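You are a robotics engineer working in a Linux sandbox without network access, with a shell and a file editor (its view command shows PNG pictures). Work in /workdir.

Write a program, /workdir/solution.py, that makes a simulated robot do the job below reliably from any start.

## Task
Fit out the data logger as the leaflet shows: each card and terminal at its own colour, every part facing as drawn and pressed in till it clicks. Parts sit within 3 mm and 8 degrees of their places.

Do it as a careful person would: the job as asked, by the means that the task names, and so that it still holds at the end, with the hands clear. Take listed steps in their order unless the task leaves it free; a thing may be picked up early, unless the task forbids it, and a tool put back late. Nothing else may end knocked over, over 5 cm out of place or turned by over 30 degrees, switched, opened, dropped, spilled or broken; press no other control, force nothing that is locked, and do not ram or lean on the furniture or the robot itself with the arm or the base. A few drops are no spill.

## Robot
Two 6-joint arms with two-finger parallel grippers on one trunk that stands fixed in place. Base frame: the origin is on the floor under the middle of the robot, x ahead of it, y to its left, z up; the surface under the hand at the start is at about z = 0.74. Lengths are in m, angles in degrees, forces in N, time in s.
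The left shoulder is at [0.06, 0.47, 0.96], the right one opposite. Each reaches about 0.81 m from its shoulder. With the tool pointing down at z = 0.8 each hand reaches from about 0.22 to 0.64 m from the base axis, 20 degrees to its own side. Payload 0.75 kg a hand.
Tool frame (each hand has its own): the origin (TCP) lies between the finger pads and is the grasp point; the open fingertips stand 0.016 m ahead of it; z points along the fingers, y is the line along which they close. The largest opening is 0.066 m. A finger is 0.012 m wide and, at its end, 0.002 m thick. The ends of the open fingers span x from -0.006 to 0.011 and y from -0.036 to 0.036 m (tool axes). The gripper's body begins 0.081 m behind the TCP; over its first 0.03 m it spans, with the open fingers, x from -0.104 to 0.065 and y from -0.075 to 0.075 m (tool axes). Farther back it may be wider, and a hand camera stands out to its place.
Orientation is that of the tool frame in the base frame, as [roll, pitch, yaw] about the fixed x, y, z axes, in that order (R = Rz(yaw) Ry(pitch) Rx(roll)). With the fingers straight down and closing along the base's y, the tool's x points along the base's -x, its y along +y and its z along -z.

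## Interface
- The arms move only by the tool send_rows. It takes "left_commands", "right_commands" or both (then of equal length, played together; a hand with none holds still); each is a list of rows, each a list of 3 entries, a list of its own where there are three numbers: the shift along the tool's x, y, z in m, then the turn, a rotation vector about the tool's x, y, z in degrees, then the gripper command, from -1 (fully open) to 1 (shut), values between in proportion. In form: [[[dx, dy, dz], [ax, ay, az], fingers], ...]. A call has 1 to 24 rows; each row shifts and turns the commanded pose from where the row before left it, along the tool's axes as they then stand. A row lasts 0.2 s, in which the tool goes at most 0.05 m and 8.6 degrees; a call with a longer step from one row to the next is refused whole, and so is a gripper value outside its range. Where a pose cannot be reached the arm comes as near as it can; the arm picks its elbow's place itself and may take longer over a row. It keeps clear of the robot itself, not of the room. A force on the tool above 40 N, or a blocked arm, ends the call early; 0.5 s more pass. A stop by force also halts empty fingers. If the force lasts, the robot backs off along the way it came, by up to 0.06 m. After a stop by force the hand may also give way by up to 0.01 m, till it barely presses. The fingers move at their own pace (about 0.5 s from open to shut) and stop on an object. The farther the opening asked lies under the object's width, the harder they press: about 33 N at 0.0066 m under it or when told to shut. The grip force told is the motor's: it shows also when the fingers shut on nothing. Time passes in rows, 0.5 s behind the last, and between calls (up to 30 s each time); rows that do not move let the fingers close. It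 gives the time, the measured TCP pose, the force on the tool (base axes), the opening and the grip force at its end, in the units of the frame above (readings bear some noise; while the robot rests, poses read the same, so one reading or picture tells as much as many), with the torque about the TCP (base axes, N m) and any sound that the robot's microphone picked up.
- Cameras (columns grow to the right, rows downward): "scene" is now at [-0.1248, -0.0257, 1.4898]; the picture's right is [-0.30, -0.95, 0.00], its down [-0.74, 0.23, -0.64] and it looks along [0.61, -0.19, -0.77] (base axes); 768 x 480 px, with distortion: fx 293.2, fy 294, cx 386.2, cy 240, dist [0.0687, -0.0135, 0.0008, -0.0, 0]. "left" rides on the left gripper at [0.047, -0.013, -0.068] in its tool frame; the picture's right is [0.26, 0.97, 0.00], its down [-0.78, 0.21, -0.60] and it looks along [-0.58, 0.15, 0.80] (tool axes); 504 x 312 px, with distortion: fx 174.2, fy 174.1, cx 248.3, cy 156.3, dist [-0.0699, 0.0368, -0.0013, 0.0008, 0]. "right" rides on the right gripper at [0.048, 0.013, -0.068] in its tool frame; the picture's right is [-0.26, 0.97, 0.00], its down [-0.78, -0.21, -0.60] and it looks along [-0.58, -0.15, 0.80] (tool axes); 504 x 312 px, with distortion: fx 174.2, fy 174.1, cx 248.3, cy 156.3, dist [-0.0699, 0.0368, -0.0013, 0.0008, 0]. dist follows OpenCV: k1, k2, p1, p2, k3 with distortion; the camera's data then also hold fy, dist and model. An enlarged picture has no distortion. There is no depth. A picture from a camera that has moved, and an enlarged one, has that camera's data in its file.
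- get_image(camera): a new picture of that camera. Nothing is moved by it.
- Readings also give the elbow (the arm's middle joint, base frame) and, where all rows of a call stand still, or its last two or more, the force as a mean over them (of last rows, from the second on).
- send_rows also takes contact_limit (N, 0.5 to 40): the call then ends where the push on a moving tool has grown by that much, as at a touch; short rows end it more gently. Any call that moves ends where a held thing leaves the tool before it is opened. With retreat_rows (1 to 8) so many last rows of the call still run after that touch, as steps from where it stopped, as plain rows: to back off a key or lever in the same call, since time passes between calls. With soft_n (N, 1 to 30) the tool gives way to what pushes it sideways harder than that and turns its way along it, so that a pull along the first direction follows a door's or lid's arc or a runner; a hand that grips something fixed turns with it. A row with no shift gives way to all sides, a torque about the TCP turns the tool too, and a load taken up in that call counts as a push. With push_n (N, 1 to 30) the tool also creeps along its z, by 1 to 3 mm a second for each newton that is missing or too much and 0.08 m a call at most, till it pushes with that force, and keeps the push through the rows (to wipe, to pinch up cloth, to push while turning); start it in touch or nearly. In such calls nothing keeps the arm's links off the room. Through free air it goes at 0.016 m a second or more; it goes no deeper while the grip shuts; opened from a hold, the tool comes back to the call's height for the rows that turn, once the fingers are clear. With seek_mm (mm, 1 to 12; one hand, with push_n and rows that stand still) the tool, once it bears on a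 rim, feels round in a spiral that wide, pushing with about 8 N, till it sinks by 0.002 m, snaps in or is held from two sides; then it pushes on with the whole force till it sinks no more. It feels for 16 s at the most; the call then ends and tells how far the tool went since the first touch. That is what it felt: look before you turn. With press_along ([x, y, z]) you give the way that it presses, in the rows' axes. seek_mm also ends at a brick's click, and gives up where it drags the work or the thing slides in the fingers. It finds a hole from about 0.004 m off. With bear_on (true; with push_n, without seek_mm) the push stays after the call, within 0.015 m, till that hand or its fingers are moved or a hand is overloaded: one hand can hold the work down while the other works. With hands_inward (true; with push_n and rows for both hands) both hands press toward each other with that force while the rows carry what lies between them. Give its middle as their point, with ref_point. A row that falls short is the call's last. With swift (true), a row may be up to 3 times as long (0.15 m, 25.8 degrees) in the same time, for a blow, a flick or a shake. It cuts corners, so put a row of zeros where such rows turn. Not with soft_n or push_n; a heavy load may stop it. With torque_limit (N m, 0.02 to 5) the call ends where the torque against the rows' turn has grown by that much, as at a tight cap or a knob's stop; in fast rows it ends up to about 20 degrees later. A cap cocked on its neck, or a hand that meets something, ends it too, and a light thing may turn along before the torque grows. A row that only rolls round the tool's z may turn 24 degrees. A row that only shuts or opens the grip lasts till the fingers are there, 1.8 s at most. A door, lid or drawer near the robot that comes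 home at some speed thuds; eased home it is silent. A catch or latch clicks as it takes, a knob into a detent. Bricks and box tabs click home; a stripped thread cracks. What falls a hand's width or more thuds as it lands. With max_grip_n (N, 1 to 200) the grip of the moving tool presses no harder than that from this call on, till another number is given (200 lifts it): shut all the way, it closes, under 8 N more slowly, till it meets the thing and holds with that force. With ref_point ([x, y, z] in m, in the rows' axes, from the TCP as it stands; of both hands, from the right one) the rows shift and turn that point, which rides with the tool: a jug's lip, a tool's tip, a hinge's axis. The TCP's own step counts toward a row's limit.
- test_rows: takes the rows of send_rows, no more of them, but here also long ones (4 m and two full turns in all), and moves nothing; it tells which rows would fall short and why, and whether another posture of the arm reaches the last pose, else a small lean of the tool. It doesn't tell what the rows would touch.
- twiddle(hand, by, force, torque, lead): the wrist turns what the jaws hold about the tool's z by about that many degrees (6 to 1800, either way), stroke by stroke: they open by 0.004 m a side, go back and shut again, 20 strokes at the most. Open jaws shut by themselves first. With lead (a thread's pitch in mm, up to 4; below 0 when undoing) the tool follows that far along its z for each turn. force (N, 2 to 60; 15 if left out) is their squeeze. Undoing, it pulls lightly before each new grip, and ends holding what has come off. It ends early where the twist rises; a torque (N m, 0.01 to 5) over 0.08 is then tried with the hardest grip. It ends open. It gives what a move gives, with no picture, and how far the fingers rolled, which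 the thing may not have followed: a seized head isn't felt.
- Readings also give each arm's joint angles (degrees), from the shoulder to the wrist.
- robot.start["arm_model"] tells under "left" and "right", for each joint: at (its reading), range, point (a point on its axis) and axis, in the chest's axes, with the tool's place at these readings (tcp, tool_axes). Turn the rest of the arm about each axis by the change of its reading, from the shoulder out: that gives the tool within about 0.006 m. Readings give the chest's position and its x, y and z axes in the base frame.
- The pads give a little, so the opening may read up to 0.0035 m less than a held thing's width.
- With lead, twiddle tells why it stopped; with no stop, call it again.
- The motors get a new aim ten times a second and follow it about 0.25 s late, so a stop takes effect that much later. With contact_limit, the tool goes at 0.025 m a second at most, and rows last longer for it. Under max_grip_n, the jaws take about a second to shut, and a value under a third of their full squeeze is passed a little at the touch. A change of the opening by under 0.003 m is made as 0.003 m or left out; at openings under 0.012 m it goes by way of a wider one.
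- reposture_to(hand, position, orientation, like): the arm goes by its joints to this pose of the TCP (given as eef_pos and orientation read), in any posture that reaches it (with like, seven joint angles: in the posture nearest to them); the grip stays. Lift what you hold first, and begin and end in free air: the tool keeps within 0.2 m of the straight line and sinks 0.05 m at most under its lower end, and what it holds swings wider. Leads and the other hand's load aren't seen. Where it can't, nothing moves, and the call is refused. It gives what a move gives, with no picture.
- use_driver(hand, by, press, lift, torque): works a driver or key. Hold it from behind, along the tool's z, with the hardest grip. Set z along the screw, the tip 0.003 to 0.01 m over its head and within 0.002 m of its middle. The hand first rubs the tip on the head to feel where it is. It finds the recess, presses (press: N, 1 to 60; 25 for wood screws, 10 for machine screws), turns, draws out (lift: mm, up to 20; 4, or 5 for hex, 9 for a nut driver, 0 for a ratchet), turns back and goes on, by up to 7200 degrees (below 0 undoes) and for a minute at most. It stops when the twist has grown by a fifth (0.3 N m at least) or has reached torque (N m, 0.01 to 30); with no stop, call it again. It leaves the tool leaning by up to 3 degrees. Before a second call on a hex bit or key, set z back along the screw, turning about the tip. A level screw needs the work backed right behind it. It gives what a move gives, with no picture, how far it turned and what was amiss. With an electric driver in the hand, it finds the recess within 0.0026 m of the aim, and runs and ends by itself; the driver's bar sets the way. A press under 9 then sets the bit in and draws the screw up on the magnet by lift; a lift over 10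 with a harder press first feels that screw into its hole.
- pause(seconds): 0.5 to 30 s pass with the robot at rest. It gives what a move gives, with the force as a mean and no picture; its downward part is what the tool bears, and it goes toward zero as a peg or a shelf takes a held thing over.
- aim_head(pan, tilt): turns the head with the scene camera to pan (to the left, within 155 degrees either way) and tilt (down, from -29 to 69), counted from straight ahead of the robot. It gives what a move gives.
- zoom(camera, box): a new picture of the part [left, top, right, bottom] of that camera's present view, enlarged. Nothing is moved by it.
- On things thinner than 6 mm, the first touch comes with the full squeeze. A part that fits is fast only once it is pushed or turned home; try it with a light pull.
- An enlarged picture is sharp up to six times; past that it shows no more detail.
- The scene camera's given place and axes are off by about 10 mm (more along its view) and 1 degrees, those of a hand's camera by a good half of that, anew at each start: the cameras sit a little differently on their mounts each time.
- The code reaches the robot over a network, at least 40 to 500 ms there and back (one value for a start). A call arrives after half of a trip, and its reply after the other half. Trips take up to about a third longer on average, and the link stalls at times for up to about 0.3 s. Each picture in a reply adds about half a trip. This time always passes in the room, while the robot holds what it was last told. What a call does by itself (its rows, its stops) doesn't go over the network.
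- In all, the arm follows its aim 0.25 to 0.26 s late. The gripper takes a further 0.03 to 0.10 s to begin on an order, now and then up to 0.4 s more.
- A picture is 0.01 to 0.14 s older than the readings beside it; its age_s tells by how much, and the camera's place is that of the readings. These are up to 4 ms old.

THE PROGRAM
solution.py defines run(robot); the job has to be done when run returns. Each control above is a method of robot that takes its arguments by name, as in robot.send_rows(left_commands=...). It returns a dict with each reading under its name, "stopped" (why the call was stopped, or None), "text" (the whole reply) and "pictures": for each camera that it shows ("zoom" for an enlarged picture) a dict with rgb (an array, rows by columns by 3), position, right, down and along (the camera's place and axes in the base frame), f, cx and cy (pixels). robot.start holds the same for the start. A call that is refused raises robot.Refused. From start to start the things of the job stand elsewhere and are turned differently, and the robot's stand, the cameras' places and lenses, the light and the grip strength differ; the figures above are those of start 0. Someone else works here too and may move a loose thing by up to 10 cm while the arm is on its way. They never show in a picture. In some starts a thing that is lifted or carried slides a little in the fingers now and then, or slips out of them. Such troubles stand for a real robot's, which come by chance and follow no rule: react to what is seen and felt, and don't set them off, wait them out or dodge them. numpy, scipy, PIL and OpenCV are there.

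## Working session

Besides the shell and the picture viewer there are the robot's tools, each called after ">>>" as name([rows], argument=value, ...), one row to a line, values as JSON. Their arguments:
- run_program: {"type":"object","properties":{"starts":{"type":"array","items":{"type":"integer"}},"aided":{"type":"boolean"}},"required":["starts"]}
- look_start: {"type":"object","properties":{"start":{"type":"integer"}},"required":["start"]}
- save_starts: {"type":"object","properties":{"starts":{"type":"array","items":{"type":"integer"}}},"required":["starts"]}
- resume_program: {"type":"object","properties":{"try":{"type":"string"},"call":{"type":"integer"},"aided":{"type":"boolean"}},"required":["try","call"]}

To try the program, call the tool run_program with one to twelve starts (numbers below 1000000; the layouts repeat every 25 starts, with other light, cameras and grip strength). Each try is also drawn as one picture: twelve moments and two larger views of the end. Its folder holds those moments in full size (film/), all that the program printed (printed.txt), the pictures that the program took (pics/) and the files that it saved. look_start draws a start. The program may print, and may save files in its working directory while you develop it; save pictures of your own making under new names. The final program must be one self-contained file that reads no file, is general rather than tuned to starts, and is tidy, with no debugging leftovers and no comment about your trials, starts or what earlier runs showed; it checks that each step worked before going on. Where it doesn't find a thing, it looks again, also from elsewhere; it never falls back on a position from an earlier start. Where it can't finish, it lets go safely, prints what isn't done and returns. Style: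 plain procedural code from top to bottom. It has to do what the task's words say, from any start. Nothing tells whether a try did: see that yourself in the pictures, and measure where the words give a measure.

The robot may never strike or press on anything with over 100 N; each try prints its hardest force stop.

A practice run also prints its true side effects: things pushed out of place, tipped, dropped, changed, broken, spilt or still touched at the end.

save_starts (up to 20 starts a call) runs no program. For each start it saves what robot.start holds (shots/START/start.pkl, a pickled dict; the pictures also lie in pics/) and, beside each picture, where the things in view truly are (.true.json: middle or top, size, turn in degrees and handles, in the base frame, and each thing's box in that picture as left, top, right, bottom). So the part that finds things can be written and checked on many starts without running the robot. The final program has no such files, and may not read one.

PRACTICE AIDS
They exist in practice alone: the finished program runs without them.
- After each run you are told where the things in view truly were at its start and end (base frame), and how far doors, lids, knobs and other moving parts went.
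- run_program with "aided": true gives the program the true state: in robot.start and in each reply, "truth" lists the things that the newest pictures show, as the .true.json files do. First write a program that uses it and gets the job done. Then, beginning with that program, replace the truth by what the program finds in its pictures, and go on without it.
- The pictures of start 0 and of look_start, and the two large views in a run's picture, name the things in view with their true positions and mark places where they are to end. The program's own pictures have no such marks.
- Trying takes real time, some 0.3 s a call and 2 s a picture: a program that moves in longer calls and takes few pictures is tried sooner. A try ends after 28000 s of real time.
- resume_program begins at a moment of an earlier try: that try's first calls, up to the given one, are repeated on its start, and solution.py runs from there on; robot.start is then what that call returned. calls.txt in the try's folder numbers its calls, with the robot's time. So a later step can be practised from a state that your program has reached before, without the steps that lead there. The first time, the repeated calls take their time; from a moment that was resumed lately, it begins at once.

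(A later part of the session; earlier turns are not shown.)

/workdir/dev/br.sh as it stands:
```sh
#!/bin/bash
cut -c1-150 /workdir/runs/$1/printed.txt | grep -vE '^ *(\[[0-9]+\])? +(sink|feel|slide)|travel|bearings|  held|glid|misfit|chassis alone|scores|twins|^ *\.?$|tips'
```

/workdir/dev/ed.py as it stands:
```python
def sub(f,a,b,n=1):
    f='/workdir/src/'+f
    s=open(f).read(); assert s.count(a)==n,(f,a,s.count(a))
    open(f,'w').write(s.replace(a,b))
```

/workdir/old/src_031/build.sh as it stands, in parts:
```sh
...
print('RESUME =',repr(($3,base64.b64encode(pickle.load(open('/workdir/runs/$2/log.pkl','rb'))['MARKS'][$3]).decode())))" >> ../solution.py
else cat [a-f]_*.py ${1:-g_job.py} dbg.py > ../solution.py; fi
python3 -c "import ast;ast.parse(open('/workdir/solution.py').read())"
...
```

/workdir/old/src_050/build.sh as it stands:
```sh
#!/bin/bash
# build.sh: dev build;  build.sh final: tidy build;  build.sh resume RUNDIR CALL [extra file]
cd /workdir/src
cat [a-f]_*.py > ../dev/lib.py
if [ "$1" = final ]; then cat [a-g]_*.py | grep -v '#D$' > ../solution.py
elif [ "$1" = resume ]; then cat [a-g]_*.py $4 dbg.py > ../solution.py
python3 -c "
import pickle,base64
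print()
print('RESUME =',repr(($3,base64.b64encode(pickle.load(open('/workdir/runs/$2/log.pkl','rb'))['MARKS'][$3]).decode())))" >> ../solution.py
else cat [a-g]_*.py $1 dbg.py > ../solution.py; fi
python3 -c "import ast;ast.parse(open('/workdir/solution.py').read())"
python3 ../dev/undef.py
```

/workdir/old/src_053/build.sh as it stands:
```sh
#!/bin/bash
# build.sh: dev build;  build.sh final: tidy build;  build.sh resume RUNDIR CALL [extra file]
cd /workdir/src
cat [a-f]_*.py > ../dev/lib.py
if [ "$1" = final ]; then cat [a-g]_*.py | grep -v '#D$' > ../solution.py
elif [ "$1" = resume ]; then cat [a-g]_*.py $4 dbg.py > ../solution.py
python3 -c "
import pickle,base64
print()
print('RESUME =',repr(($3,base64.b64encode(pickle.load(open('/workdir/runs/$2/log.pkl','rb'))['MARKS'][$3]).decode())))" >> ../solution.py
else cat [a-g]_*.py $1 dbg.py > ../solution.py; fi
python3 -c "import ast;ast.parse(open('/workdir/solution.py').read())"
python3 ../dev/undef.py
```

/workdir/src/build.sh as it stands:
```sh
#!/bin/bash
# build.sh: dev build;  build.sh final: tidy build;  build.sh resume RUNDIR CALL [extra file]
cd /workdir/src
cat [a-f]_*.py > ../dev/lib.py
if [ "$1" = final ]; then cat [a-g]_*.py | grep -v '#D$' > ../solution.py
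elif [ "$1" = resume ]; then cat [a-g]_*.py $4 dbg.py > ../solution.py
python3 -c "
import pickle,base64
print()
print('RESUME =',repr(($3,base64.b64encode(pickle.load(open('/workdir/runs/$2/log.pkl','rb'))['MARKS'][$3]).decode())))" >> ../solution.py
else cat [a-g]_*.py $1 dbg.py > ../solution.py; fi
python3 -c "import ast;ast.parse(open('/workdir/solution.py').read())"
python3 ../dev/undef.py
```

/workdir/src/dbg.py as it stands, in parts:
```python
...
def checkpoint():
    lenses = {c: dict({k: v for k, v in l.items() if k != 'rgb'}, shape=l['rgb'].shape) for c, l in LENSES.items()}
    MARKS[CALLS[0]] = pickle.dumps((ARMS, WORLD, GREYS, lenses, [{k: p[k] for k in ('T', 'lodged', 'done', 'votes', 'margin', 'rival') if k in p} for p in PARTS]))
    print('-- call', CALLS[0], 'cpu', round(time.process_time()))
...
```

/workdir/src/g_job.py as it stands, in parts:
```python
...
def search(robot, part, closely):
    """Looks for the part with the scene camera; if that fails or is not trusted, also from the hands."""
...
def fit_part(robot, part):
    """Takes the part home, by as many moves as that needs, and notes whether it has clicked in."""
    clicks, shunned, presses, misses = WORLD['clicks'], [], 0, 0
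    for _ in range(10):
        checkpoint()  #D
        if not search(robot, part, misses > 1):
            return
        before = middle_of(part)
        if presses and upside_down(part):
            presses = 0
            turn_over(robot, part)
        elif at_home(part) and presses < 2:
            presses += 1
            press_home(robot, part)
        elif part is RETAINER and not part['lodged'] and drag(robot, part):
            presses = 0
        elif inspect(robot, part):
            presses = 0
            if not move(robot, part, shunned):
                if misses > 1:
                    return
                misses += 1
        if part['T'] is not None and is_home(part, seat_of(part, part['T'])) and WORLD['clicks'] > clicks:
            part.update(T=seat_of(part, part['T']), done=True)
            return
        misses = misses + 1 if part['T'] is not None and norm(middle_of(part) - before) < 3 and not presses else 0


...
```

```bash
cd /workdir; dev/br.sh 053_start170 | awk '/== card retainer/{c=1} /== radio/{c=0} c' | grep -v "swing\|hidden" | cut -c1-150
```

```text
== card retainer
-- call 390 cpu 81
  found card retainer 0.68 [ 662.3 -145.7  751.9] [ 2. 22.  9.] False inf
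  drag? cost inf
  drag 6.3 [ 674. -211.  752.] [ 12. -79.   0.] [ 0.5   0.   -0.87]
 [187]  seen [ 0.3 -0.7 -0.   0.5 -0.8 -0.2] [0.8] 0.6
    tow 20.0 [ 0.5 -0.9 -0.6] [6.1 6.1 7.3]
    tow 30.0 [-1.4 -3.  -1. ] [5.8 6.9 6.9]
    tow 40.0 [-2.8 -6.1 -1.8] [3.8 7.  6.7]
    tow 50.0 [  0.  -17.8  -2.1] [4.8 8.3 6.6]
    tow 60.0 [  0.6 -21.9  -2.1] [5.6 8.7 6.2]
    tow 70.0 [  3.4 -34.6  -2.1] [6.1 8.2 5.7]
    tow 80.0 [  4.7 -45.1  -2. ] [6.9 8.  4.5]
    tow 90.0 [  8.3 -59.7  -2.1] [4.9 6.4 6.2]
    tow 100.0 [  8.2 -60.3  -2.3] [6.9 8.7 5.3]
    tow 110.0 [ 12.3 -77.1  -2.4] [7.  8.1 5.2]
-- call 424 cpu 83
  found card retainer 0.79 [ 680.2 -219.8  745.4] [   0.    1. -174.] False inf
  drag? cost 5.8
  plan card retainer 18.2 5.8 (0, -20) [330.  60. 740.]
 [191]  seen [ 0.1 -0.4 -0.1 -1.2  0.5 -0.9] [0.74] 0.75
  at grip [-0.3  0.2 -1.9] [-0.   0.2  0. ]
  width 0.0
-- call 451 cpu 85
  found card retainer 0.76 [ 689.6 -218.8  745.3] [  -0.   -0. -172.] False inf
  drag? cost inf
  drag 6.4 [ 712. -268.  750.] [-44. -23.   0.] [ 0.5   0.   -0.87]
 [195]  seen [ 2.5 -0.2  3.   0.4  0.4  0.5] [0.84] 0.72
    tow 20.0 [-14.2  -4.7  -1.3] [11.3  5.1  2.3]
    tow 30.0 [-24.   -8.4  -1.2] [11.   4.6  2. ]
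    tow 40.0 [-32.  -11.5  -1.4] [10.2  4.   1.9]
    tow 50.0 [-37.  -16.8   2.3] [18.3  5.8 -0.6]
    tow 60.0 [-44.3 -24.4   7.5] [9.2 4.2 3.9]
-- call 484 cpu 87
  found card retainer 0.6 [ 672.2 -230.3  739. ] [ -2.  17. 166.] False inf
  drag? cost 3.3
  plan card retainer 18.8 5.3 (0, -10) [330.  60. 740.]
 [199]  seen [-2.2 -4.3 -1.9 -1.2  6.1  4.6] [0.54] 0.53
  at grip [ 0.5  0.2 -1. ] [ 0.2 -0.2 -0.2]
  width 0.0
-- call 512 cpu 89
  found card retainer 0.59 [ 673.  -230.4  738.3] [ -2.  19. 164.] False inf
  drag? cost 3.2
  plan card retainer 20.7 7.2 (0, -10) [330.  60. 740.]
 [203]  seen [-2.7 -5.5 -2.7 -2.5  7.4  4.1] [0.53] 0.49
  at grip [ 0.  -0.7 -0.9] [-0.  -0.3  0.1]
  width 0.0
-- call 541 cpu 91
  found card retainer 0.61 [ 674.  -230.8  737.3] [ -2.  18. 165.] False inf
  found card retainer 0.59 [ 657.4 -229.6  757.7] [ -8.  15. 172.] False inf
  drag? cost 0.7
  plan card retainer 14.4 0.7 (0, 0) [340. 150. 740.]
 [209]  seen [ 5.4 -1.   0.7 -0.4  1.6  1.3] [0.57] 0.55
  at grip [-0.7  0.1 -0.3] [0.1 0.2 0. ]
  width 0.0
-- call 575 cpu 94
  found card retainer 0.7 [ 665.3 -228.5  745.5] [ 0. -1. -1.] False inf
  found card retainer 0.8 [ 665.5 -224.4  745.6] [ 0. -1. -2.] False inf
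  drag? cost inf
  drag 6.0 [ 663. -290.  750.] [ -2. -50.   0.] [ 0.45 -0.45 -0.77]
 [235]  seen [ 0.5 -5.3 -3.1  0.5 -0.9  0.2] [0.77] 0.76
    tow 20.0 [-0.4 -0.4 -0.4] [9.9 7.4 4.5]
    tow 30.0 [-1.5 -3.2 -0.2] [9.9 8.8 4.3]
    tow 40.0 [-2.  -7.6  0.1] [8.6 9.4 7.4]
    tow 50.0 [ -2.5 -19.9   0. ] [7.  9.3 5.3]
    tow 60.0 [ -2.5 -27.6   0. ] [6.2 8.3 5.5]
    tow 70.0 [ -2.  -38.7   0. ] [8.2 8.5 5.5]
    tow 80.0 [ -2.3 -47.5  -0. ] [6.  8.9 6.1]
-- call 617 cpu 126
  found card retainer 0.8 [ 678.7 -276.3  745.2] [  0.  -0. -14.] False inf
  drag? cost 5.6
  plan card retainer 18.5 5.7 (-28, 0) [330.  60. 740.]
 [257]  seen [ 1.5 -2.3  0.7  0.4 -0.  -0.1] [0.77] 0.74
  at grip [-0.4 -0.2 -1.6] [-0.3  0.1  0. ]
  gripped 13.3 of 14
  jump stop right [ 59.  41.  77.  24.  34. -48.] [24.7 -5.4  8.4  0.8 -3.6 -0.2] [-1.7 -8.5  0.3] stopped (right hand): the held thing left the tool;
  down [ 0.6 -3.4] [ -6.5 -11.6  11. ]
-- call 664 cpu 159
  found card retainer 0.76 [ 568.7 -164.5  753.4] [  0.   0. -89.] False inf
  drag? cost 0.1
  plan card retainer 12.4 0.1 (0, 0) [330.  60. 740.]
 [281]  seen [-2.8 -0.8 -3.8 -2.8  1.5 -0.1] [0.71] 0.58
  at grip [-0.6 -1.1 -2.1] [-0.3  0.2 -0. ]
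  gripped 13.3 of 14
  down [ 0.8 -1.9] [ -6.5 -10.9   9.8]
-- call 711 cpu 191
  found card retainer 0.76 [330.   63.2 745.7] [-0.  1. -0.] False inf
  drag? cost 0.0
  plan card retainer 10.6 3.0 (0, 0) home
 [291]  seen [ 0.2 -1.3 -0.   0.2 -1.1  0.2] [0.6] 0.62
  at grip [-0.1  0.5  0.4] [-0.5 -1.   1.1]
  gripped 13.3 of 14
  sunk to [ 0.6 -0.7] [-5.1  3.1  1.7]
  slid -2.7 of -7.3 effort 23.4 [-8.1  4.8 23.8] [0.8 0.1]
== card retainer
-- call 773 cpu 197
  found card retainer 0.79 [591.   30.8 834.7] [ 0. -1.  0.] True inf
  touched left [ 0.9 -0.8  0.1] [ 0.56 -0.32 -0.77]
  slid -0.7 of -7.1 effort 32.1 [ 2.4 -2.5 31.3] [ 0.8 -0.3]
  touched right [-0.1  0.3 -2.7] [ 0.56  0.32 -0.77]
  slid -1.4 of -4.3 effort 31.2 [-0.9 -0.8 31.8] [0.8 0.3]
  touched left [ 0.4 -0.6 -2. ] [ 0.43 -0.25 -0.87]
  slid -0.9 of -5.0 effort 31.8 [ 6.  -3.8 35. ] [1.  0.1]
-- call 876 cpu 200
  found card retainer 0.8 [590.2  30.7 835.5] [ 0. -1.  0.] True inf
  turn 7.7 left [ 0.01 -0.86 -0.5 ] [ 0.   -0.74 -0.67] [340.    94.8  810.97] [340. 150. 745.] [ 0.  0. -1.]
 [314]  seen [ 0.3  0.1  0.2  0.1  1.6 -0.4] [0.81] 0.76
  at grip [-1.6 -0.  -2.4] [ 0.3  0.8 -0.1]
  gripped 13.3 of 14
  slid 10.3 of 10.2 effort 0 [10.1 -4.2 -3.8] [-0.   0.1]
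  down [1.7 0.9] [-2.2  2.3  5.6]
    arc [8.5 2.9] [ 1.2 -8.4  2.9] [-0.1  0.   0.4] [ 3.3 -3.3  0.5] [-0.3 -1.   0.2 -0.1  0.3 -0.3]
    arc [6.8 2.3] [ 3.2 -6.   2.3] [ 0.  -0.1  0.4] [0.4 0.1 5.1] [ 0.3 -0.2 -0.  -0.9  0.1  0.8]
    arc [7.1 2.6] [ 2.8 -6.5  2.6] [0.8 0.1 0.3] [1.8 0.9 4.4] [ 0.4  0.2  0.2  0.2  0.1 -0.4]
    arc [6.7 0.6] [ 4.5 -4.9  0.6] [1.2 0.1 0.6] [0.7 3.4 8.6] [ 0.8  0.2  0.2  0.   0.5 -0.1]
    arc [10.5 -1.4] [-4.5 -9.5 -1.4] [ 1.6  1.  -0.8] [ 1.3 -1.   2.4] [-0.  -0.   0.3  0.5  0.2 -0.7]
    arc [ 9.3 -0.5] [-5.  -7.9 -0.5] [ 1.4  1.1 -0.7] [ 1.9 -0.3  2.3] [-0.2 -0.1 -0.  -0.2 -0.  -0.1]
    arc [7.  0.6] [-2.6 -6.5  0.6] [ 1.5  0.9 -0.5] [ 0.7 -0.5  1.3] [-0.3 -0.  -0.1 -0.3  0.1  0. ]
    arc [ 4.6 -2.1] [-0.1 -4.6 -2.1] [ 1.8  0.7 -0.6] [-0.7 -0.6  2. ] [-0.2 -0.4  0.1 -0.3  0.3  0.5]
    arc [4.7 2.1] [-0.5 -4.6  2.1] [ 1.5  1.  -0.4] [ 1.1 -0.1  2.3] [-0.3 -0.1  0.1  0.1  0.2 -0.2]
    arc [3.5 1.8] [-0.  -3.5  1.8] [ 1.6  0.9 -0.3] [ 0.5 -0.9  3. ] [-0.3  0.1 -0.  -0.2  0.3  0.1]
    arc [ 1.6 -1.2] [-1.5 -0.6 -1.2] [ 1.5  1.6 -0.4] [-0.6  0.6  2.1] [ 0.  -0.4 -0.   0.2 -0.1 -0. ]
    arc [0.6 2.3] [-0.5 -0.2  2.3] [ 1.5  0.7 -0.5] [ 0.1 -0.8  1.7] [ 0.1 -0.2 -0.1  0.4 -0.1  0.3]
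-- call 938 cpu 204
  found card retainer 0.8 [336.2 142.3 745.7] [  -2. -180.   -1.] False inf
  drag? cost 0.0
  plan card retainer 5.2 2.1 (0, 0) home
 [324]  seen [ 3.6  2.9  0.   0.2  2.4 -0.3] [0.9] 0.88
  at grip [-0.3 -0.2  0.5] [0.  0.3 0. ]
  gripped 13.3 of 14
  heard snap
  sunk to [ 0.8 -0.3] [ 3.5 -1.3  4.4]
```

```bash
cd /workdir/src; PYTHONPATH=../dev python3 - <<'E'
from ed import sub
sub('g_job.py','''    for _ in range(10):
        checkpoint()''','''    for _ in range(12):
        checkpoint()''')
E
./build.sh; cp -r ../src ../old/src_057
```

```text
unused globals ['make_card', 'make_terminal']
```

>>> run_program(starts=[77,78,79,81,82,83,84,85,86,87,88,89])

```text
start 77: the program ran to its end; ended at 1151 s after 942 calls; force stops 0; side effects: none; picture: runs/057_start77/film.png
truly, at the start (base frame, m): power card middle [0.543, 0.187, 0.785], turned -90.0 degrees; processor card middle [0.543, 0.267, 0.785], turned -90.0 degrees; input card middle [0.543, 0.147, 0.785], turned -90.0 degrees; memory card middle [0.543, 0.227, 0.785], turned -90.0 degrees; card retainer middle [0.643, -0.235, 0.753], turned 178.0 degrees; radio module middle [0.435, 0.116, 0.76], turned -34.0 degrees; two way terminal middle [0.456, -0.119, 0.754], turned -101.0 degrees; three way terminal middle [0.421, -0.092, 0.754], turned 76.0 degrees; four way terminal middle [0.458, -0.236, 0.754], turned -73.0 degrees; logger chassis middle [0.543, 0.005, 0.793], turned -90.0 degrees; logger assembly jig middle [0.535, 0.005, 0.755], turned -90.0 degrees
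truly, at the end (base frame, m): power card middle [0.564, 0.066, 0.807], turned -91.0 degrees; processor card middle [0.564, 0.038, 0.808], turned -90.0 degrees; input card middle [0.564, 0.01, 0.807], turned -90.0 degrees; memory card middle [0.564, -0.018, 0.807], turned -90.0 degrees; card retainer middle [0.588, 0.024, 0.836], turned -90.0 degrees; radio module middle [0.572, -0.072, 0.795], turned -90.0 degrees; two way terminal middle [0.494, 0.066, 0.782], turned -90.0 degrees; three way terminal middle [0.494, 0.022, 0.782], turned -90.0 degrees; four way terminal middle [0.494, -0.03, 0.782], turned -90.0 degrees; red work t-shirt middle [0.527, -0.462, 0.784], its own corners (two of the hem, then the upper outer ends) [[0.433, -0.47, 0.743], [0.537, -0.444, 0.742], [0.446, -0.587, 0.752], [0.459, -0.403, 0.741]], the middle of its top edge [0.636, -0.494, 0.744], 12% lying open
                                                                                                                                                                                                                                                                                                                                                                                                                                                                                                                                                                                                                                                                                                                                                                                                                                                                                                                                                                                                                                                                                                                                                                                                                                                                                                                                                                                                                                                                                                                                                       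                                                                                                                                                                                                                                                                                                                                                                                                                                                                                                                                                                                                                                                                                                                                                                                                                                                                                                                                                                                                .
cpu 131 pictures 158 calls 942 not done []

start 78: the program ran to its end; ended at 1584 s after 1132 calls; force stops 0; side effects: none; picture: runs/057_start78/film.png
truly, at the start (base frame, m): power card middle [0.543, 0.137, 0.785], turned -90.0 degrees; processor card middle [0.543, 0.217, 0.785], turned -90.0 degrees; input card middle [0.543, 0.097, 0.785], turned -90.0 degrees; memory card middle [0.543, 0.177, 0.785], turned -90.0 degrees; card retainer middle [0.597, -0.302, 0.753], turned -153.0 degrees; radio module middle [0.683, -0.072, 0.764], turned 4.0 degrees; two way terminal middle [0.453, -0.251, 0.754], turned 16.0 degrees; three way terminal middle [0.423, -0.215, 0.754], turned -102.0 degrees; four way terminal middle [0.43, -0.334, 0.754], turned -45.0 degrees; logger chassis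 middle [0.543, -0.045, 0.793], turned -90.0 degrees; logger assembly jig middle [0.535, -0.045, 0.755], turned -90.0 degrees; red work t-shirt middle [0.527, -0.512, 0.784], its own corners (two of the hem, then the upper outer ends) [[0.434, -0.52, 0.743], [0.537, -0.494, 0.742], [0.446, -0.637, 0.752], [0.459, -0.453, 0.741]], the middle of its top edge [0.636, -0.543, 0.744], 12% lying open
truly, at the end (base frame, m): power card middle [0.564, 0.016, 0.807], turned -90.0 degrees; processor card middle [0.564, -0.011, 0.807], turned -90.0 degrees; input card middle [0.564, -0.039, 0.807], turned -90.0 degrees; memory card middle [0.565, -0.067, 0.807], turned -90.0 degrees; card retainer middle [0.588, -0.025, 0.836], turned -90.0 degrees; radio module middle [0.572, -0.121, 0.795], turned -90.0 degrees; two way terminal middle [0.494, 0.017, 0.782], turned -90.0 degrees; three way terminal middle [0.494, -0.027, 0.782], turned -90.0 degrees; four way terminal middle [0.494, -0.079, 0.782], turned -90.0 degrees; red work t-shirt middle [0.527, -0.512, 0.784], its own corners (two of the hem, then the upper outer ends) [[0.434, -0.52, 0.743], [0.537, -0.494, 0.742], [0.446, -0.637, 0.752], [0.459, -0.453, 0.741]], the middle of its top edge [0.636, -0.543, 0.744], 12% lying open
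                                                                                                                                                                                                                                                                                                                                                                                                                                                                                                                                                                                                                                                                                                                                                                                                                                                                                                                                                                                                                                                                                                                                                                                                                                                                                                                                                                                                                                                                                                                                                                                                                                                                                                                                                                                                                                                                                                                                                                                                                                                                                                                                                                                                                                                                                                                                                                                                                                                                                                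                                                      .
cpu 147 pictures 185 calls 1132 not done []

start 79: the program ran to its end; ended at 1388 s after 932 calls; force stops 0; side effects: none; picture: runs/057_start79/film.png
truly, at the start (base frame, m): power card middle [0.543, 0.187, 0.785], turned -90.0 degrees; processor card middle [0.543, 0.267, 0.785], turned -90.0 degrees; input card middle [0.543, 0.147, 0.785], turned -90.0 degrees; memory card middle [0.543, 0.227, 0.785], turned -90.0 degrees; card retainer middle [0.595, -0.227, 0.753], turned -38.0 degrees; radio module middle [0.392, 0.098, 0.764], turned 160.0 degrees; two way terminal middle [0.448, -0.211, 0.754], turned -112.0 degrees; three way terminal middle [0.418, -0.129, 0.754], turned 56.0 degrees; four way terminal middle [0.431, -0.265, 0.754], turned -175.0 degrees; logger chassis middle [0.543, 0.005, 0.793], turned -90.0 degrees; logger assembly jig middle [0.535, 0.005, 0.755], turned -90.0 degrees
truly, at the end (base frame, m): power card middle [0.564, 0.066, 0.807], turned -90.0 degrees; processor card middle [0.564, 0.038, 0.807], turned -90.0 degrees; input card middle [0.564, 0.011, 0.807], turned -90.0 degrees; memory card middle [0.564, -0.018, 0.807], turned -90.0 degrees; card retainer middle [0.588, 0.024, 0.836], turned 90.0 degrees; radio module middle [0.572, -0.072, 0.795], turned -90.0 degrees; two way terminal middle [0.494, 0.066, 0.782], turned -90.0 degrees; three way terminal middle [0.494, 0.022, 0.782], turned -90.0 degrees; four way terminal middle [0.494, -0.03, 0.782], turned -91.0 degrees; red work t-shirt middle [0.527, -0.462, 0.784], its own corners (two of the hem, then the upper outer ends) [[0.433, -0.47, 0.743], [0.537, -0.444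, 0.742], [0.446, -0.587, 0.752], [0.459, -0.403, 0.741]], the middle of its top edge [0.636, -0.494, 0.744], 12% lying open
                                                                                                                                                                                                                                                                                                                                                                                                                                                                                                                                                                                                                                                                                                                                                                                                                                                                                                                                                                                                                                                                                                                                                                                                                                                                                                                                                                                                                                                                                                                                                                                                                                                                                                                                                                                                                                                                                                                                                                                                                                                                                                                                                                                                                                                                                                                                                                   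                                                                                                                                                                                    .
cpu 136 pictures 158 calls 932 not done []

start 81: the program ran to its end; ended at 1557 s after 1052 calls; force stops 0; side effects: none; picture: runs/057_start81/film.png
truly, at the start (base frame, m): power card middle [0.543, 0.187, 0.785], turned -90.0 degrees; processor card middle [0.543, 0.267, 0.785], turned -90.0 degrees; input card middle [0.543, 0.147, 0.785], turned -90.0 degrees; memory card middle [0.543, 0.227, 0.785], turned -90.0 degrees; card retainer middle [0.632, -0.267, 0.753], turned -12.0 degrees; radio module middle [0.416, 0.095, 0.76], turned -81.0 degrees; two way terminal middle [0.456, -0.129, 0.754], turned -94.0 degrees; three way terminal middle [0.427, -0.078, 0.754], turned 66.0 degrees; four way terminal middle [0.511, -0.242, 0.754], turned 18.0 degrees; red work t-shirt middle [0.527, -0.462, 0.784], its own corners (two of the hem, then the upper outer ends) [[0.434, -0.47, 0.743], [0.537, -0.444, 0.742], [0.446, -0.587, 0.752], [0.459, -0.403, 0.741]], the middle of its top edge [0.636, -0.493, 0.744], 12% lying open; logger chassis middle [0.543, 0.005, 0.793], turned -90.0 degrees; logger assembly jig middle [0.535, 0.005, 0.755], turned -90.0 degrees
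truly, at the end (base frame, m): power card middle [0.564, 0.066, 0.807], turned -90.0 degrees; processor card middle [0.564, 0.038, 0.807], turned -90.0 degrees; input card middle [0.564, 0.01, 0.807], turned -90.0 degrees; memory card middle [0.564, -0.018, 0.807], turned -90.0 degrees; card retainer middle [0.588, 0.025, 0.836], turned 90.0 degrees; radio module middle [0.572, -0.071, 0.795], turned -90.0 degrees; two way terminal middle [0.494, 0.066, 0.782], turned -89.0 degrees; three way terminal middle [0.494, 0.022, 0.782], turned -90.0 degrees; four way terminal middle [0.494, -0.03, 0.782], turned -90.0 degrees; red work t-shirt middle [0.527, -0.462, 0.784], its own corners (two of the hem, then the upper outer ends) [[0.434, -0.47, 0.743], [0.537, -0.444, 0.742], [0.446, -0.587, 0.752], [0.459, -0.403, 0.741]], the middle of its top edge [0.636, -0.493, 0.744], 12% lying open
                                                                                                                                                                                                                                                                                                                                                                                                                                                                                                                                                                                                                                                                                                                                                                                                                                                                                                                                                                                                                                                                                                                                                                                                                                                                                                                                                                                                                                                                                                                                                        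                                                                                                                                                                                                                                                                                                                                                                                                                                                                                                                                                                                                                                                                                                                                                                                                                                                                                                                                                                                              .
cpu 138 pictures 174 calls 1052 not done []

start 82: the program ran to its end; ended at 1795 s after 1084 calls; force stops 0; side effects: none; picture: runs/057_start82/film.png
truly, at the start (base frame, m): power card middle [0.543, 0.087, 0.785], turned -90.0 degrees; processor card middle [0.543, 0.167, 0.785], turned -90.0 degrees; input card middle [0.543, 0.047, 0.785], turned -90.0 degrees; memory card middle [0.543, 0.127, 0.785], turned -90.0 degrees; card retainer middle [0.535, -0.362, 0.753], turned 88.0 degrees; radio module middle [0.566, -0.238, 0.76], turned 56.0 degrees; two way terminal middle [0.449, -0.347, 0.754], turned 19.0 degrees; three way terminal middle [0.505, -0.264, 0.754], turned -70.0 degrees; four way terminal middle [0.404, -0.391, 0.751], turned 68.0 degrees; logger chassis middle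 [0.543, -0.095, 0.793], turned -90.0 degrees; logger assembly jig middle [0.535, -0.095, 0.755], turned -90.0 degrees
truly, at the end (base frame, m): power card middle [0.565, -0.032, 0.808], turned -90.0 degrees; processor card middle [0.565, -0.059, 0.807], turned -90.0 degrees; input card middle [0.565, -0.087, 0.807], turned -90.0 degrees; memory card middle [0.565, -0.116, 0.807], turned -90.0 degrees; card retainer middle [0.589, -0.074, 0.836], turned -90.0 degrees; radio module middle [0.573, -0.17, 0.795], turned -90.0 degrees; two way terminal middle [0.495, -0.032, 0.782], turned -90.0 degrees; three way terminal middle [0.495, -0.076, 0.782], turned -90.0 degrees; four way terminal middle [0.495, -0.128, 0.782], turned -90.0 degrees; red work t-shirt middle [0.527, -0.562, 0.784], its own corners (two of the hem, then the upper outer ends) [[0.434, -0.57, 0.743], [0.537, -0.544, 0.742], [0.446, -0.687, 0.752], [0.459, -0.503, 0.741]], the middle of its top edge [0.636, -0.593, 0.744], 12% lying open
                                                                                                                                                                                                                                                                                                                                                                                                                                                                                                                                                                                                                                                                                                                                                                                                                                                                                                                                                                                                                                                                                                                                                                                                                                                                                                                                                                                                                         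                                                                                                                                                                                                                                                                                                                                                                                                                                                                                                                                                                                                                                                                                                                                                                                                                                                                                                                                                                                                                                                                                                                             .
cpu 137 pictures 182 calls 1084 not done []

start 83: the program ran to its end; ended at 1237 s after 1026 calls; force stops 0; side effects: none; picture: runs/057_start83/film.png
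truly, at the start (base frame, m): power card middle [0.543, 0.137, 0.785], turned -90.0 degrees; processor card middle [0.543, 0.217, 0.785], turned -90.0 degrees; input card middle [0.543, 0.097, 0.785], turned -90.0 degrees; memory card middle [0.543, 0.177, 0.785], turned -90.0 degrees; card retainer middle [0.585, -0.195, 0.753], turned 164.0 degrees; radio module middle [0.67, -0.278, 0.752], turned 45.0 degrees; two way terminal middle [0.515, -0.291, 0.754], turned -13.0 degrees; three way terminal middle [0.365, -0.165, 0.746], turned -106.0 degrees; four way terminal middle [0.398, -0.309, 0.75], turned -21.0 degrees; red work t-shirt middle [0.527, -0.512, 0.784], its own corners (two of the hem, then the upper outer ends) [[0.433, -0.52, 0.743], [0.537, -0.494, 0.742], [0.446, -0.637, 0.752], [0.459, -0.453, 0.741]], the middle of its top edge [0.636, -0.544, 0.744], 12% lying open; logger chassis middle [0.543, -0.045, 0.793], turned -90.0 degrees; logger assembly jig middle [0.535, -0.045, 0.755], turned -90.0 degrees
truly, at the end (base frame, m): power card middle [0.564, 0.017, 0.807], turned -90.0 degrees; processor card middle [0.564, -0.012, 0.808], turned -90.0 degrees; input card middle [0.564, -0.039, 0.807], turned -90.0 degrees; memory card middle [0.564, -0.067, 0.807], turned -90.0 degrees; card retainer middle [0.588, -0.025, 0.836], turned -90.0 degrees; radio module middle [0.572, -0.121, 0.795], turned -90.0 degrees; two way terminal middle [0.494, 0.017, 0.782], turned -90.0 degrees; three way terminal middle [0.494, -0.027, 0.782], turned -90.0 degrees; four way terminal middle [0.494, -0.079, 0.782], turned -90.0 degrees; red work t-shirt middle [0.527, -0.512, 0.784], its own corners (two of the hem, then the upper outer ends) [[0.433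, -0.52, 0.743], [0.537, -0.494, 0.742], [0.446, -0.637, 0.752], [0.459, -0.453, 0.741]], the middle of its top edge [0.636, -0.544, 0.744], 12% lying open
                                                                                                                                                                                                                                                                                                                                                                                                                                                                                                                                                                                                                                                                                                                                                                                                                                                                                                                                                                                                                                                                                                                                                                                                                                                                                                                                                                                                                                                                                                                                                                                                                                                                                                                                                                                                                                                                                                                                                                                                                                                                                                                                                                                                                                                                                                                                    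                                                                                                                                                                                                                  .
cpu 142 pictures 180 calls 1026 not done []

start 84: the program ran to its end; ended at 1217 s after 941 calls; force stops 0; side effects: none; picture: runs/057_start84/film.png
truly, at the start (base frame, m): power card middle [0.543, 0.187, 0.785], turned -90.0 degrees; processor card middle [0.543, 0.267, 0.785], turned -90.0 degrees; input card middle [0.543, 0.147, 0.785], turned -90.0 degrees; memory card middle [0.543, 0.227, 0.785], turned -90.0 degrees; card retainer middle [0.603, -0.265, 0.753], turned 104.0 degrees; radio module middle [0.513, -0.185, 0.76], turned -43.0 degrees; two way terminal middle [0.367, -0.264, 0.746], turned 80.0 degrees; three way terminal middle [0.431, -0.152, 0.754], turned 144.0 degrees; four way terminal middle [0.456, -0.275, 0.754], turned -22.0 degrees; logger chassis middle [0.543, 0.005, 0.793], turned -90.0 degrees; logger assembly jig middle [0.535, 0.005, 0.755], turned -90.0 degrees; red work t-shirt middle [0.527, -0.462, 0.784], its own corners (two of the hem, then the upper outer ends) [[0.434, -0.47, 0.743], [0.537, -0.444, 0.742], [0.446, -0.587, 0.752], [0.459, -0.403, 0.741]], the middle of its top edge [0.636, -0.493, 0.744], 12% lying open
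truly, at the end (base frame, m): power card middle [0.564, 0.066, 0.807], turned -90.0 degrees; processor card middle [0.564, 0.038, 0.807], turned -90.0 degrees; input card middle [0.564, 0.01, 0.807], turned -90.0 degrees; memory card middle [0.564, -0.018, 0.807], turned -90.0 degrees; card retainer middle [0.588, 0.024, 0.836], turned 90.0 degrees; radio module middle [0.572, -0.072, 0.795], turned -90.0 degrees; two way terminal middle [0.494, 0.066, 0.782], turned -90.0 degrees; three way terminal middle [0.494, 0.022, 0.782], turned -90.0 degrees; four way terminal middle [0.494, -0.03, 0.782], turned -90.0 degrees; red work t-shirt middle [0.527, -0.462, 0.784], its own corners (two of the hem, then the upper outer ends) [[0.434, -0.47, 0.743], [0.537, -0.444, 0.742], [0.446, -0.587, 0.752], [0.459, -0.403, 0.741]], the middle of its top edge [0.636, -0.493, 0.744], 12% lying open
                                                                                                                                                                                                                                                                                                                                                                                                                                                                                                                                                                                                                                                                                                                                                                                                                                                                                                                                                                                                                                                                                                                                                                                                                                                                                                                                                                                                                                                                                                                                                        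                                                                                                                                                                                                                                                                                                                                                                                                                                                                                                                                                                                                                                                                                                                                                                                                                                                                                                                                                                                               .
cpu 127 pictures 158 calls 941 not done []

start 85: the program ran to its end; ended at 1454 s after 961 calls; force stops 0; side effects: none; picture: runs/057_start85/film.png
truly, at the start (base frame, m): power card middle [0.543, 0.187, 0.785], turned -90.0 degrees; processor card middle [0.543, 0.267, 0.785], turned -90.0 degrees; input card middle [0.543, 0.147, 0.785], turned -90.0 degrees; memory card middle [0.543, 0.227, 0.785], turned -90.0 degrees; card retainer middle [0.528, -0.284, 0.753], turned -102.0 degrees; radio module middle [0.436, 0.091, 0.76], turned 88.0 degrees; two way terminal middle [0.427, -0.245, 0.754], turned 66.0 degrees; three way terminal middle [0.501, -0.124, 0.754], turned -64.0 degrees; four way terminal middle [0.467, -0.282, 0.754], turned -23.0 degrees; logger chassis middle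 [0.543, 0.005, 0.793], turned -90.0 degrees; logger assembly jig middle [0.535, 0.005, 0.755], turned -90.0 degrees
truly, at the end (base frame, m): power card middle [0.564, 0.066, 0.807], turned -90.0 degrees; processor card middle [0.564, 0.038, 0.807], turned -90.0 degrees; input card middle [0.564, 0.01, 0.807], turned -90.0 degrees; memory card middle [0.564, -0.018, 0.807], turned -90.0 degrees; card retainer middle [0.588, 0.024, 0.836], turned -90.0 degrees; radio module middle [0.572, -0.072, 0.795], turned -90.0 degrees; two way terminal middle [0.494, 0.066, 0.782], turned -90.0 degrees; three way terminal middle [0.494, 0.022, 0.782], turned -90.0 degrees; four way terminal middle [0.494, -0.03, 0.782], turned -91.0 degrees; red work t-shirt middle [0.527, -0.462, 0.784], its own corners (two of the hem, then the upper outer ends) [[0.433, -0.47, 0.743], [0.537, -0.444, 0.742], [0.446, -0.587, 0.752], [0.459, -0.403, 0.741]], the middle of its top edge [0.636, -0.494, 0.744], 12% lying open
                                                                                                                                                                                                                                                                                                                                                                                                                                                                                                                                                                                                                                                                                                                                                                                                                                                                                                                                                                                                                                                                                                                                                                                                                                                                                                                                                                                                                                  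                                                                                                                                                                                                                                                                                                                                                                                                                                                                                                                                                                                                                                                                                                                                                                                                                                                                                                                                                                                                                                                                                                                     .
cpu 145 pictures 172 calls 961 not done []

start 86: the program ran to its end; ended at 1240 s after 892 calls; force stops 0; side effects: none; picture: runs/057_start86/film.png
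truly, at the start (base frame, m): power card middle [0.543, 0.187, 0.785], turned -90.0 degrees; processor card middle [0.543, 0.267, 0.785], turned -90.0 degrees; input card middle [0.543, 0.147, 0.785], turned -90.0 degrees; memory card middle [0.543, 0.227, 0.785], turned -90.0 degrees; card retainer middle [0.552, -0.238, 0.753], turned -26.0 degrees; radio module middle [0.409, 0.118, 0.76], turned 142.0 degrees; two way terminal middle [0.457, -0.128, 0.754], turned -122.0 degrees; three way terminal middle [0.421, -0.043, 0.754], turned 119.0 degrees; four way terminal middle [0.405, -0.241, 0.751], turned -177.0 degrees; red work t-shirt middle [0.527, -0.462, 0.784], its own corners (two of the hem, then the upper outer ends) [[0.434, -0.47, 0.743], [0.537, -0.444, 0.742], [0.446, -0.587, 0.752], [0.459, -0.403, 0.741]], the middle of its top edge [0.636, -0.493, 0.744], 12% lying open; logger chassis middle [0.543, 0.005, 0.793], turned -90.0 degrees; logger assembly jig middle [0.535, 0.005, 0.755], turned -90.0 degrees
truly, at the end (base frame, m): power card middle [0.565, 0.065, 0.807], turned -90.0 degrees; processor card middle [0.565, 0.037, 0.807], turned -90.0 degrees; input card middle [0.564, 0.009, 0.807], turned -90.0 degrees; memory card middle [0.565, -0.018, 0.808], turned -90.0 degrees; card retainer middle [0.589, 0.024, 0.836], turned 90.0 degrees; radio module middle [0.573, -0.072, 0.795], turned -90.0 degrees; two way terminal middle [0.495, 0.066, 0.782], turned -90.0 degrees; three way terminal middle [0.495, 0.022, 0.782], turned -90.0 degrees; four way terminal middle [0.495, -0.03, 0.782], turned -90.0 degrees; red work t-shirt middle [0.527, -0.462, 0.784], its own corners (two of the hem, then the upper outer ends) [[0.434,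 -0.47, 0.743], [0.537, -0.444, 0.742], [0.446, -0.587, 0.752], [0.459, -0.403, 0.741]], the middle of its top edge [0.636, -0.493, 0.744], 12% lying open
                                                                                                                                                                                                                                                                                                                                                                                                                                                                                                                                                                                                                                                                                                                                                                                                                                                                                                                                                                                                                                                                                                                                                                                                                                                                                                                                                                                                                                                                                                                                                                                                                                                                                                                                                                                                                                                                                                                                                                                                                                                                                                                                                                                                                                                                                                                                     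                                                                                                                                                                                                                  .
cpu 130 pictures 153 calls 892 not done []

start 87: the program ran to its end; ended at 1279 s after 1019 calls; force stops 0; side effects: none; picture: runs/057_start87/film.png
truly, at the start (base frame, m): power card middle [0.543, 0.187, 0.785], turned -90.0 degrees; processor card middle [0.543, 0.267, 0.785], turned -90.0 degrees; input card middle [0.543, 0.147, 0.785], turned -90.0 degrees; memory card middle [0.543, 0.227, 0.785], turned -90.0 degrees; card retainer middle [0.64, -0.238, 0.753], turned 116.0 degrees; radio module middle [0.556, -0.224, 0.76], turned 97.0 degrees; two way terminal middle [0.409, -0.213, 0.751], turned -137.0 degrees; three way terminal middle [0.42, -0.108, 0.754], turned 105.0 degrees; four way terminal middle [0.505, -0.266, 0.754], turned 59.0 degrees; logger chassis middle [0.543, 0.005, 0.793], turned -90.0 degrees; logger assembly jig middle [0.535, 0.005, 0.755], turned -90.0 degrees; red work t-shirt middle [0.527, -0.462, 0.784], its own corners (two of the hem, then the upper outer ends) [[0.433, -0.47, 0.743], [0.537, -0.444, 0.742], [0.446, -0.587, 0.752], [0.459, -0.403, 0.741]], the middle of its top edge [0.636, -0.494, 0.744], 12% lying open
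truly, at the end (base frame, m): power card middle [0.564, 0.066, 0.808], turned -90.0 degrees; processor card middle [0.564, 0.038, 0.808], turned -90.0 degrees; input card middle [0.564, 0.01, 0.807], turned -90.0 degrees; memory card middle [0.564, -0.018, 0.808], turned -90.0 degrees; card retainer middle [0.588, 0.024, 0.836], turned -90.0 degrees; radio module middle [0.572, -0.072, 0.795], turned -90.0 degrees; two way terminal middle [0.494, 0.066, 0.782], turned -91.0 degrees; three way terminal middle [0.494, 0.022, 0.782], turned -90.0 degrees; four way terminal middle [0.494, -0.03, 0.782], turned -90.0 degrees; red work t-shirt middle [0.527, -0.462, 0.784], its own corners (two of the hem, then the upper outer ends) [[0.433, -0.47, 0.743], [0.537, -0.444, 0.742], [0.446, -0.587, 0.752], [0.459, -0.403, 0.741]], the middle of its top edge [0.636, -0.494, 0.744], 12% lying open
                                                                                                                                                                                                                                                                                                                                                                                                                                                                                                                                                                                                                                                                                                                                                                                                                                                                                                                                                                                                                                                                                                                                                                                                                                                                                                                                                                                                                                                                                                                                                       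                                                                                                                                                                                                                                                                                                                                                                                                                                                                                                                                                                                                                                                                                                                                                                                                                                                                                                                                                                                               .
cpu 136 pictures 173 calls 1019 not done []

start 88: the program ran to its end; ended at 1425 s after 1052 calls; force stops 0; side effects: none; picture: runs/057_start88/film.png
truly, at the start (base frame, m): power card middle [0.543, 0.137, 0.785], turned -90.0 degrees; processor card middle [0.543, 0.217, 0.785], turned -90.0 degrees; input card middle [0.543, 0.097, 0.785], turned -90.0 degrees; memory card middle [0.543, 0.177, 0.785], turned -90.0 degrees; card retainer middle [0.605, -0.329, 0.753], turned 145.0 degrees; radio module middle [0.532, -0.254, 0.76], turned 96.0 degrees; two way terminal middle [0.454, -0.301, 0.754], turned 88.0 degrees; three way terminal middle [0.345, -0.167, 0.746], turned 143.0 degrees; four way terminal middle [0.415, -0.354, 0.75], turned 176.0 degrees; logger chassis middle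 [0.543, -0.045, 0.793], turned -90.0 degrees; logger assembly jig middle [0.535, -0.045, 0.755], turned -90.0 degrees
truly, at the end (base frame, m): power card middle [0.564, 0.017, 0.808], turned -90.0 degrees; processor card middle [0.564, -0.011, 0.807], turned -90.0 degrees; input card middle [0.564, -0.039, 0.807], turned -90.0 degrees; memory card middle [0.564, -0.067, 0.807], turned -90.0 degrees; card retainer middle [0.588, -0.025, 0.836], turned -90.0 degrees; radio module middle [0.572, -0.121, 0.795], turned -90.0 degrees; two way terminal middle [0.494, 0.017, 0.782], turned -90.0 degrees; three way terminal middle [0.494, -0.027, 0.782], turned -90.0 degrees; four way terminal middle [0.494, -0.079, 0.782], turned -90.0 degrees; red work t-shirt middle [0.527, -0.512, 0.784], its own corners (two of the hem, then the upper outer ends) [[0.433, -0.52, 0.743], [0.537, -0.494, 0.742], [0.446, -0.637, 0.752], [0.459, -0.453, 0.741]], the middle of its top edge [0.636, -0.544, 0.744], 12% lying open
                                                                                                                                                                                                                                                                                                                                                                                                                                                                                                                                                                                                                                                                                                                                                                                                                                                                                                                                                                                                                                                                                                                                                                                                                                                                                                                                                                                                                          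                                                                                                                                                                                                                                                                                                                                                                                                                                                                                                                                                                                                                                                                                                                                                                                                                                                                                                                                                                                                                                                                                                                            .
cpu 128 pictures 175 calls 1052 not done []

start 89: the program ran to its end; ended at 1292 s after 1045 calls; force stops 0; side effects: none; picture: runs/057_start89/film.png
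truly, at the start (base frame, m): power card middle [0.543, 0.187, 0.785], turned -90.0 degrees; processor card middle [0.543, 0.267, 0.785], turned -90.0 degrees; input card middle [0.543, 0.147, 0.785], turned -90.0 degrees; memory card middle [0.543, 0.227, 0.785], turned -90.0 degrees; card retainer middle [0.547, -0.223, 0.753], turned -153.0 degrees; radio module middle [0.671, -0.089, 0.752], turned 4.0 degrees; two way terminal middle [0.429, -0.125, 0.754], turned -54.0 degrees; three way terminal middle [0.406, -0.069, 0.751], turned 36.0 degrees; four way terminal middle [0.35, -0.166, 0.746], turned 71.0 degrees; logger chassis middle [0.543, 0.005, 0.793], turned -90.0 degrees; logger assembly jig middle [0.535, 0.005, 0.755], turned -90.0 degrees
truly, at the end (base frame, m): power card middle [0.564, 0.066, 0.808], turned -90.0 degrees; processor card middle [0.564, 0.038, 0.807], turned -90.0 degrees; input card middle [0.564, 0.01, 0.807], turned -90.0 degrees; memory card middle [0.564, -0.018, 0.807], turned -90.0 degrees; card retainer middle [0.588, 0.024, 0.836], turned -90.0 degrees; radio module middle [0.572, -0.072, 0.795], turned -90.0 degrees; two way terminal middle [0.494, 0.066, 0.782], turned -90.0 degrees; three way terminal middle [0.494, 0.022, 0.782], turned -90.0 degrees; four way terminal middle [0.494, -0.03, 0.782], turned -90.0 degrees; red work t-shirt middle [0.527, -0.462, 0.784], its own corners (two of the hem, then the upper outer ends) [[0.433, -0.47, 0.743], [0.537, -0.444, 0.742], [0.446, -0.587, 0.752], [0.459, -0.403, 0.741]], the middle of its top edge [0.636, -0.494, 0.744], 12% lying open
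                                                                                                                                                                                                                                                                                                                                                                                                                                                                                                                                                                                                                                                                                                                                                                                                                                                                                                                                                                                                                                                                                                                                                                                                                                                                                                                                                                                                                                                                                                                                                                                                                                                                                                                                                                                                                                                                                                                                                                                                                                                                                                                                                                                                                                                                                                                                                                                                                                                                                                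                                                      .
cpu 134 pictures 168 calls 1045 not done []
```

```bash
cd /workdir; cat > dev/near.py <<'E'
import glob,re,collections,sys,numpy as np
for f in sorted(glob.glob(f'/workdir/runs/{sys.argv[1]}_*/printed.txt')):
    part=None;run=f.split('/')[3];cnt=collections.Counter();notes=[]
    for l in open(f):
        if l.startswith('== '):part=l[3:].strip()
        if l.startswith('-- call'):cnt[part]+=1
        p=str(part)[:5]
        m=re.search(r'found ([a-z ]+) (0\.\d+)',l)
        if m and float(m[2])<0.55:notes.append(f'{m[1][:5]} found {m[2]}')
        m=re.search(r'seen (\[.*?\]) \[(.*?)\] (0\.\d+)',l)
        if m and max(map(float,m[2].split()))<0.5:notes.append(f'{p} unseen')
        if 'left the tool' in l:notes.append(f'{p} slip')
        if re.search(r'^  width',l):notes.append(f'{p} missed')
        if 'heard' in l and 'snap' not in l:notes.append(p+l.strip())
        if 'jig moved' in l:notes.append(l.split('moved')[1].strip()[:14])
        if 'touched' in l:notes.append(f'{p} pressed')
        if 'stop' in l and 'left the tool' not in l:notes.append(p+l.strip()[:60])
    print(run,list(cnt.values()),notes)
E
python3 dev/near.py 057
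```

```text
057_start77 [1, 1, 1, 1, 2, 2, 2, 2, 2] []
057_start78 [2, 2, 1, 1, 3, 1, 2, 2, 2] ['card  pressed']
057_start79 [1, 1, 1, 1, 2, 2, 2, 2, 2] []
057_start81 [1, 1, 1, 1, 2, 2, 2, 3, 3] []
057_start82 [2, 2, 2, 1, 1, 1, 3, 2, 2] []
057_start83 [2, 2, 1, 1, 1, 1, 2, 3, 3] ['three unseen']
057_start84 [1, 1, 1, 1, 2, 1, 2, 2, 3] []
057_start85 [1, 1, 1, 1, 2, 3, 2, 2, 3] ['radio unseen']
057_start86 [1, 1, 1, 1, 2, 1, 2, 2, 2] ['[ 1.2 -1.2  0.']
057_start87 [1, 1, 1, 1, 3, 1, 2, 2, 3] ['card  pressed']
057_start88 [2, 2, 1, 1, 2, 1, 2, 2, 2] ['card  pressed']
057_start89 [1, 1, 1, 1, 2, 1, 2, 2, 2] []
```

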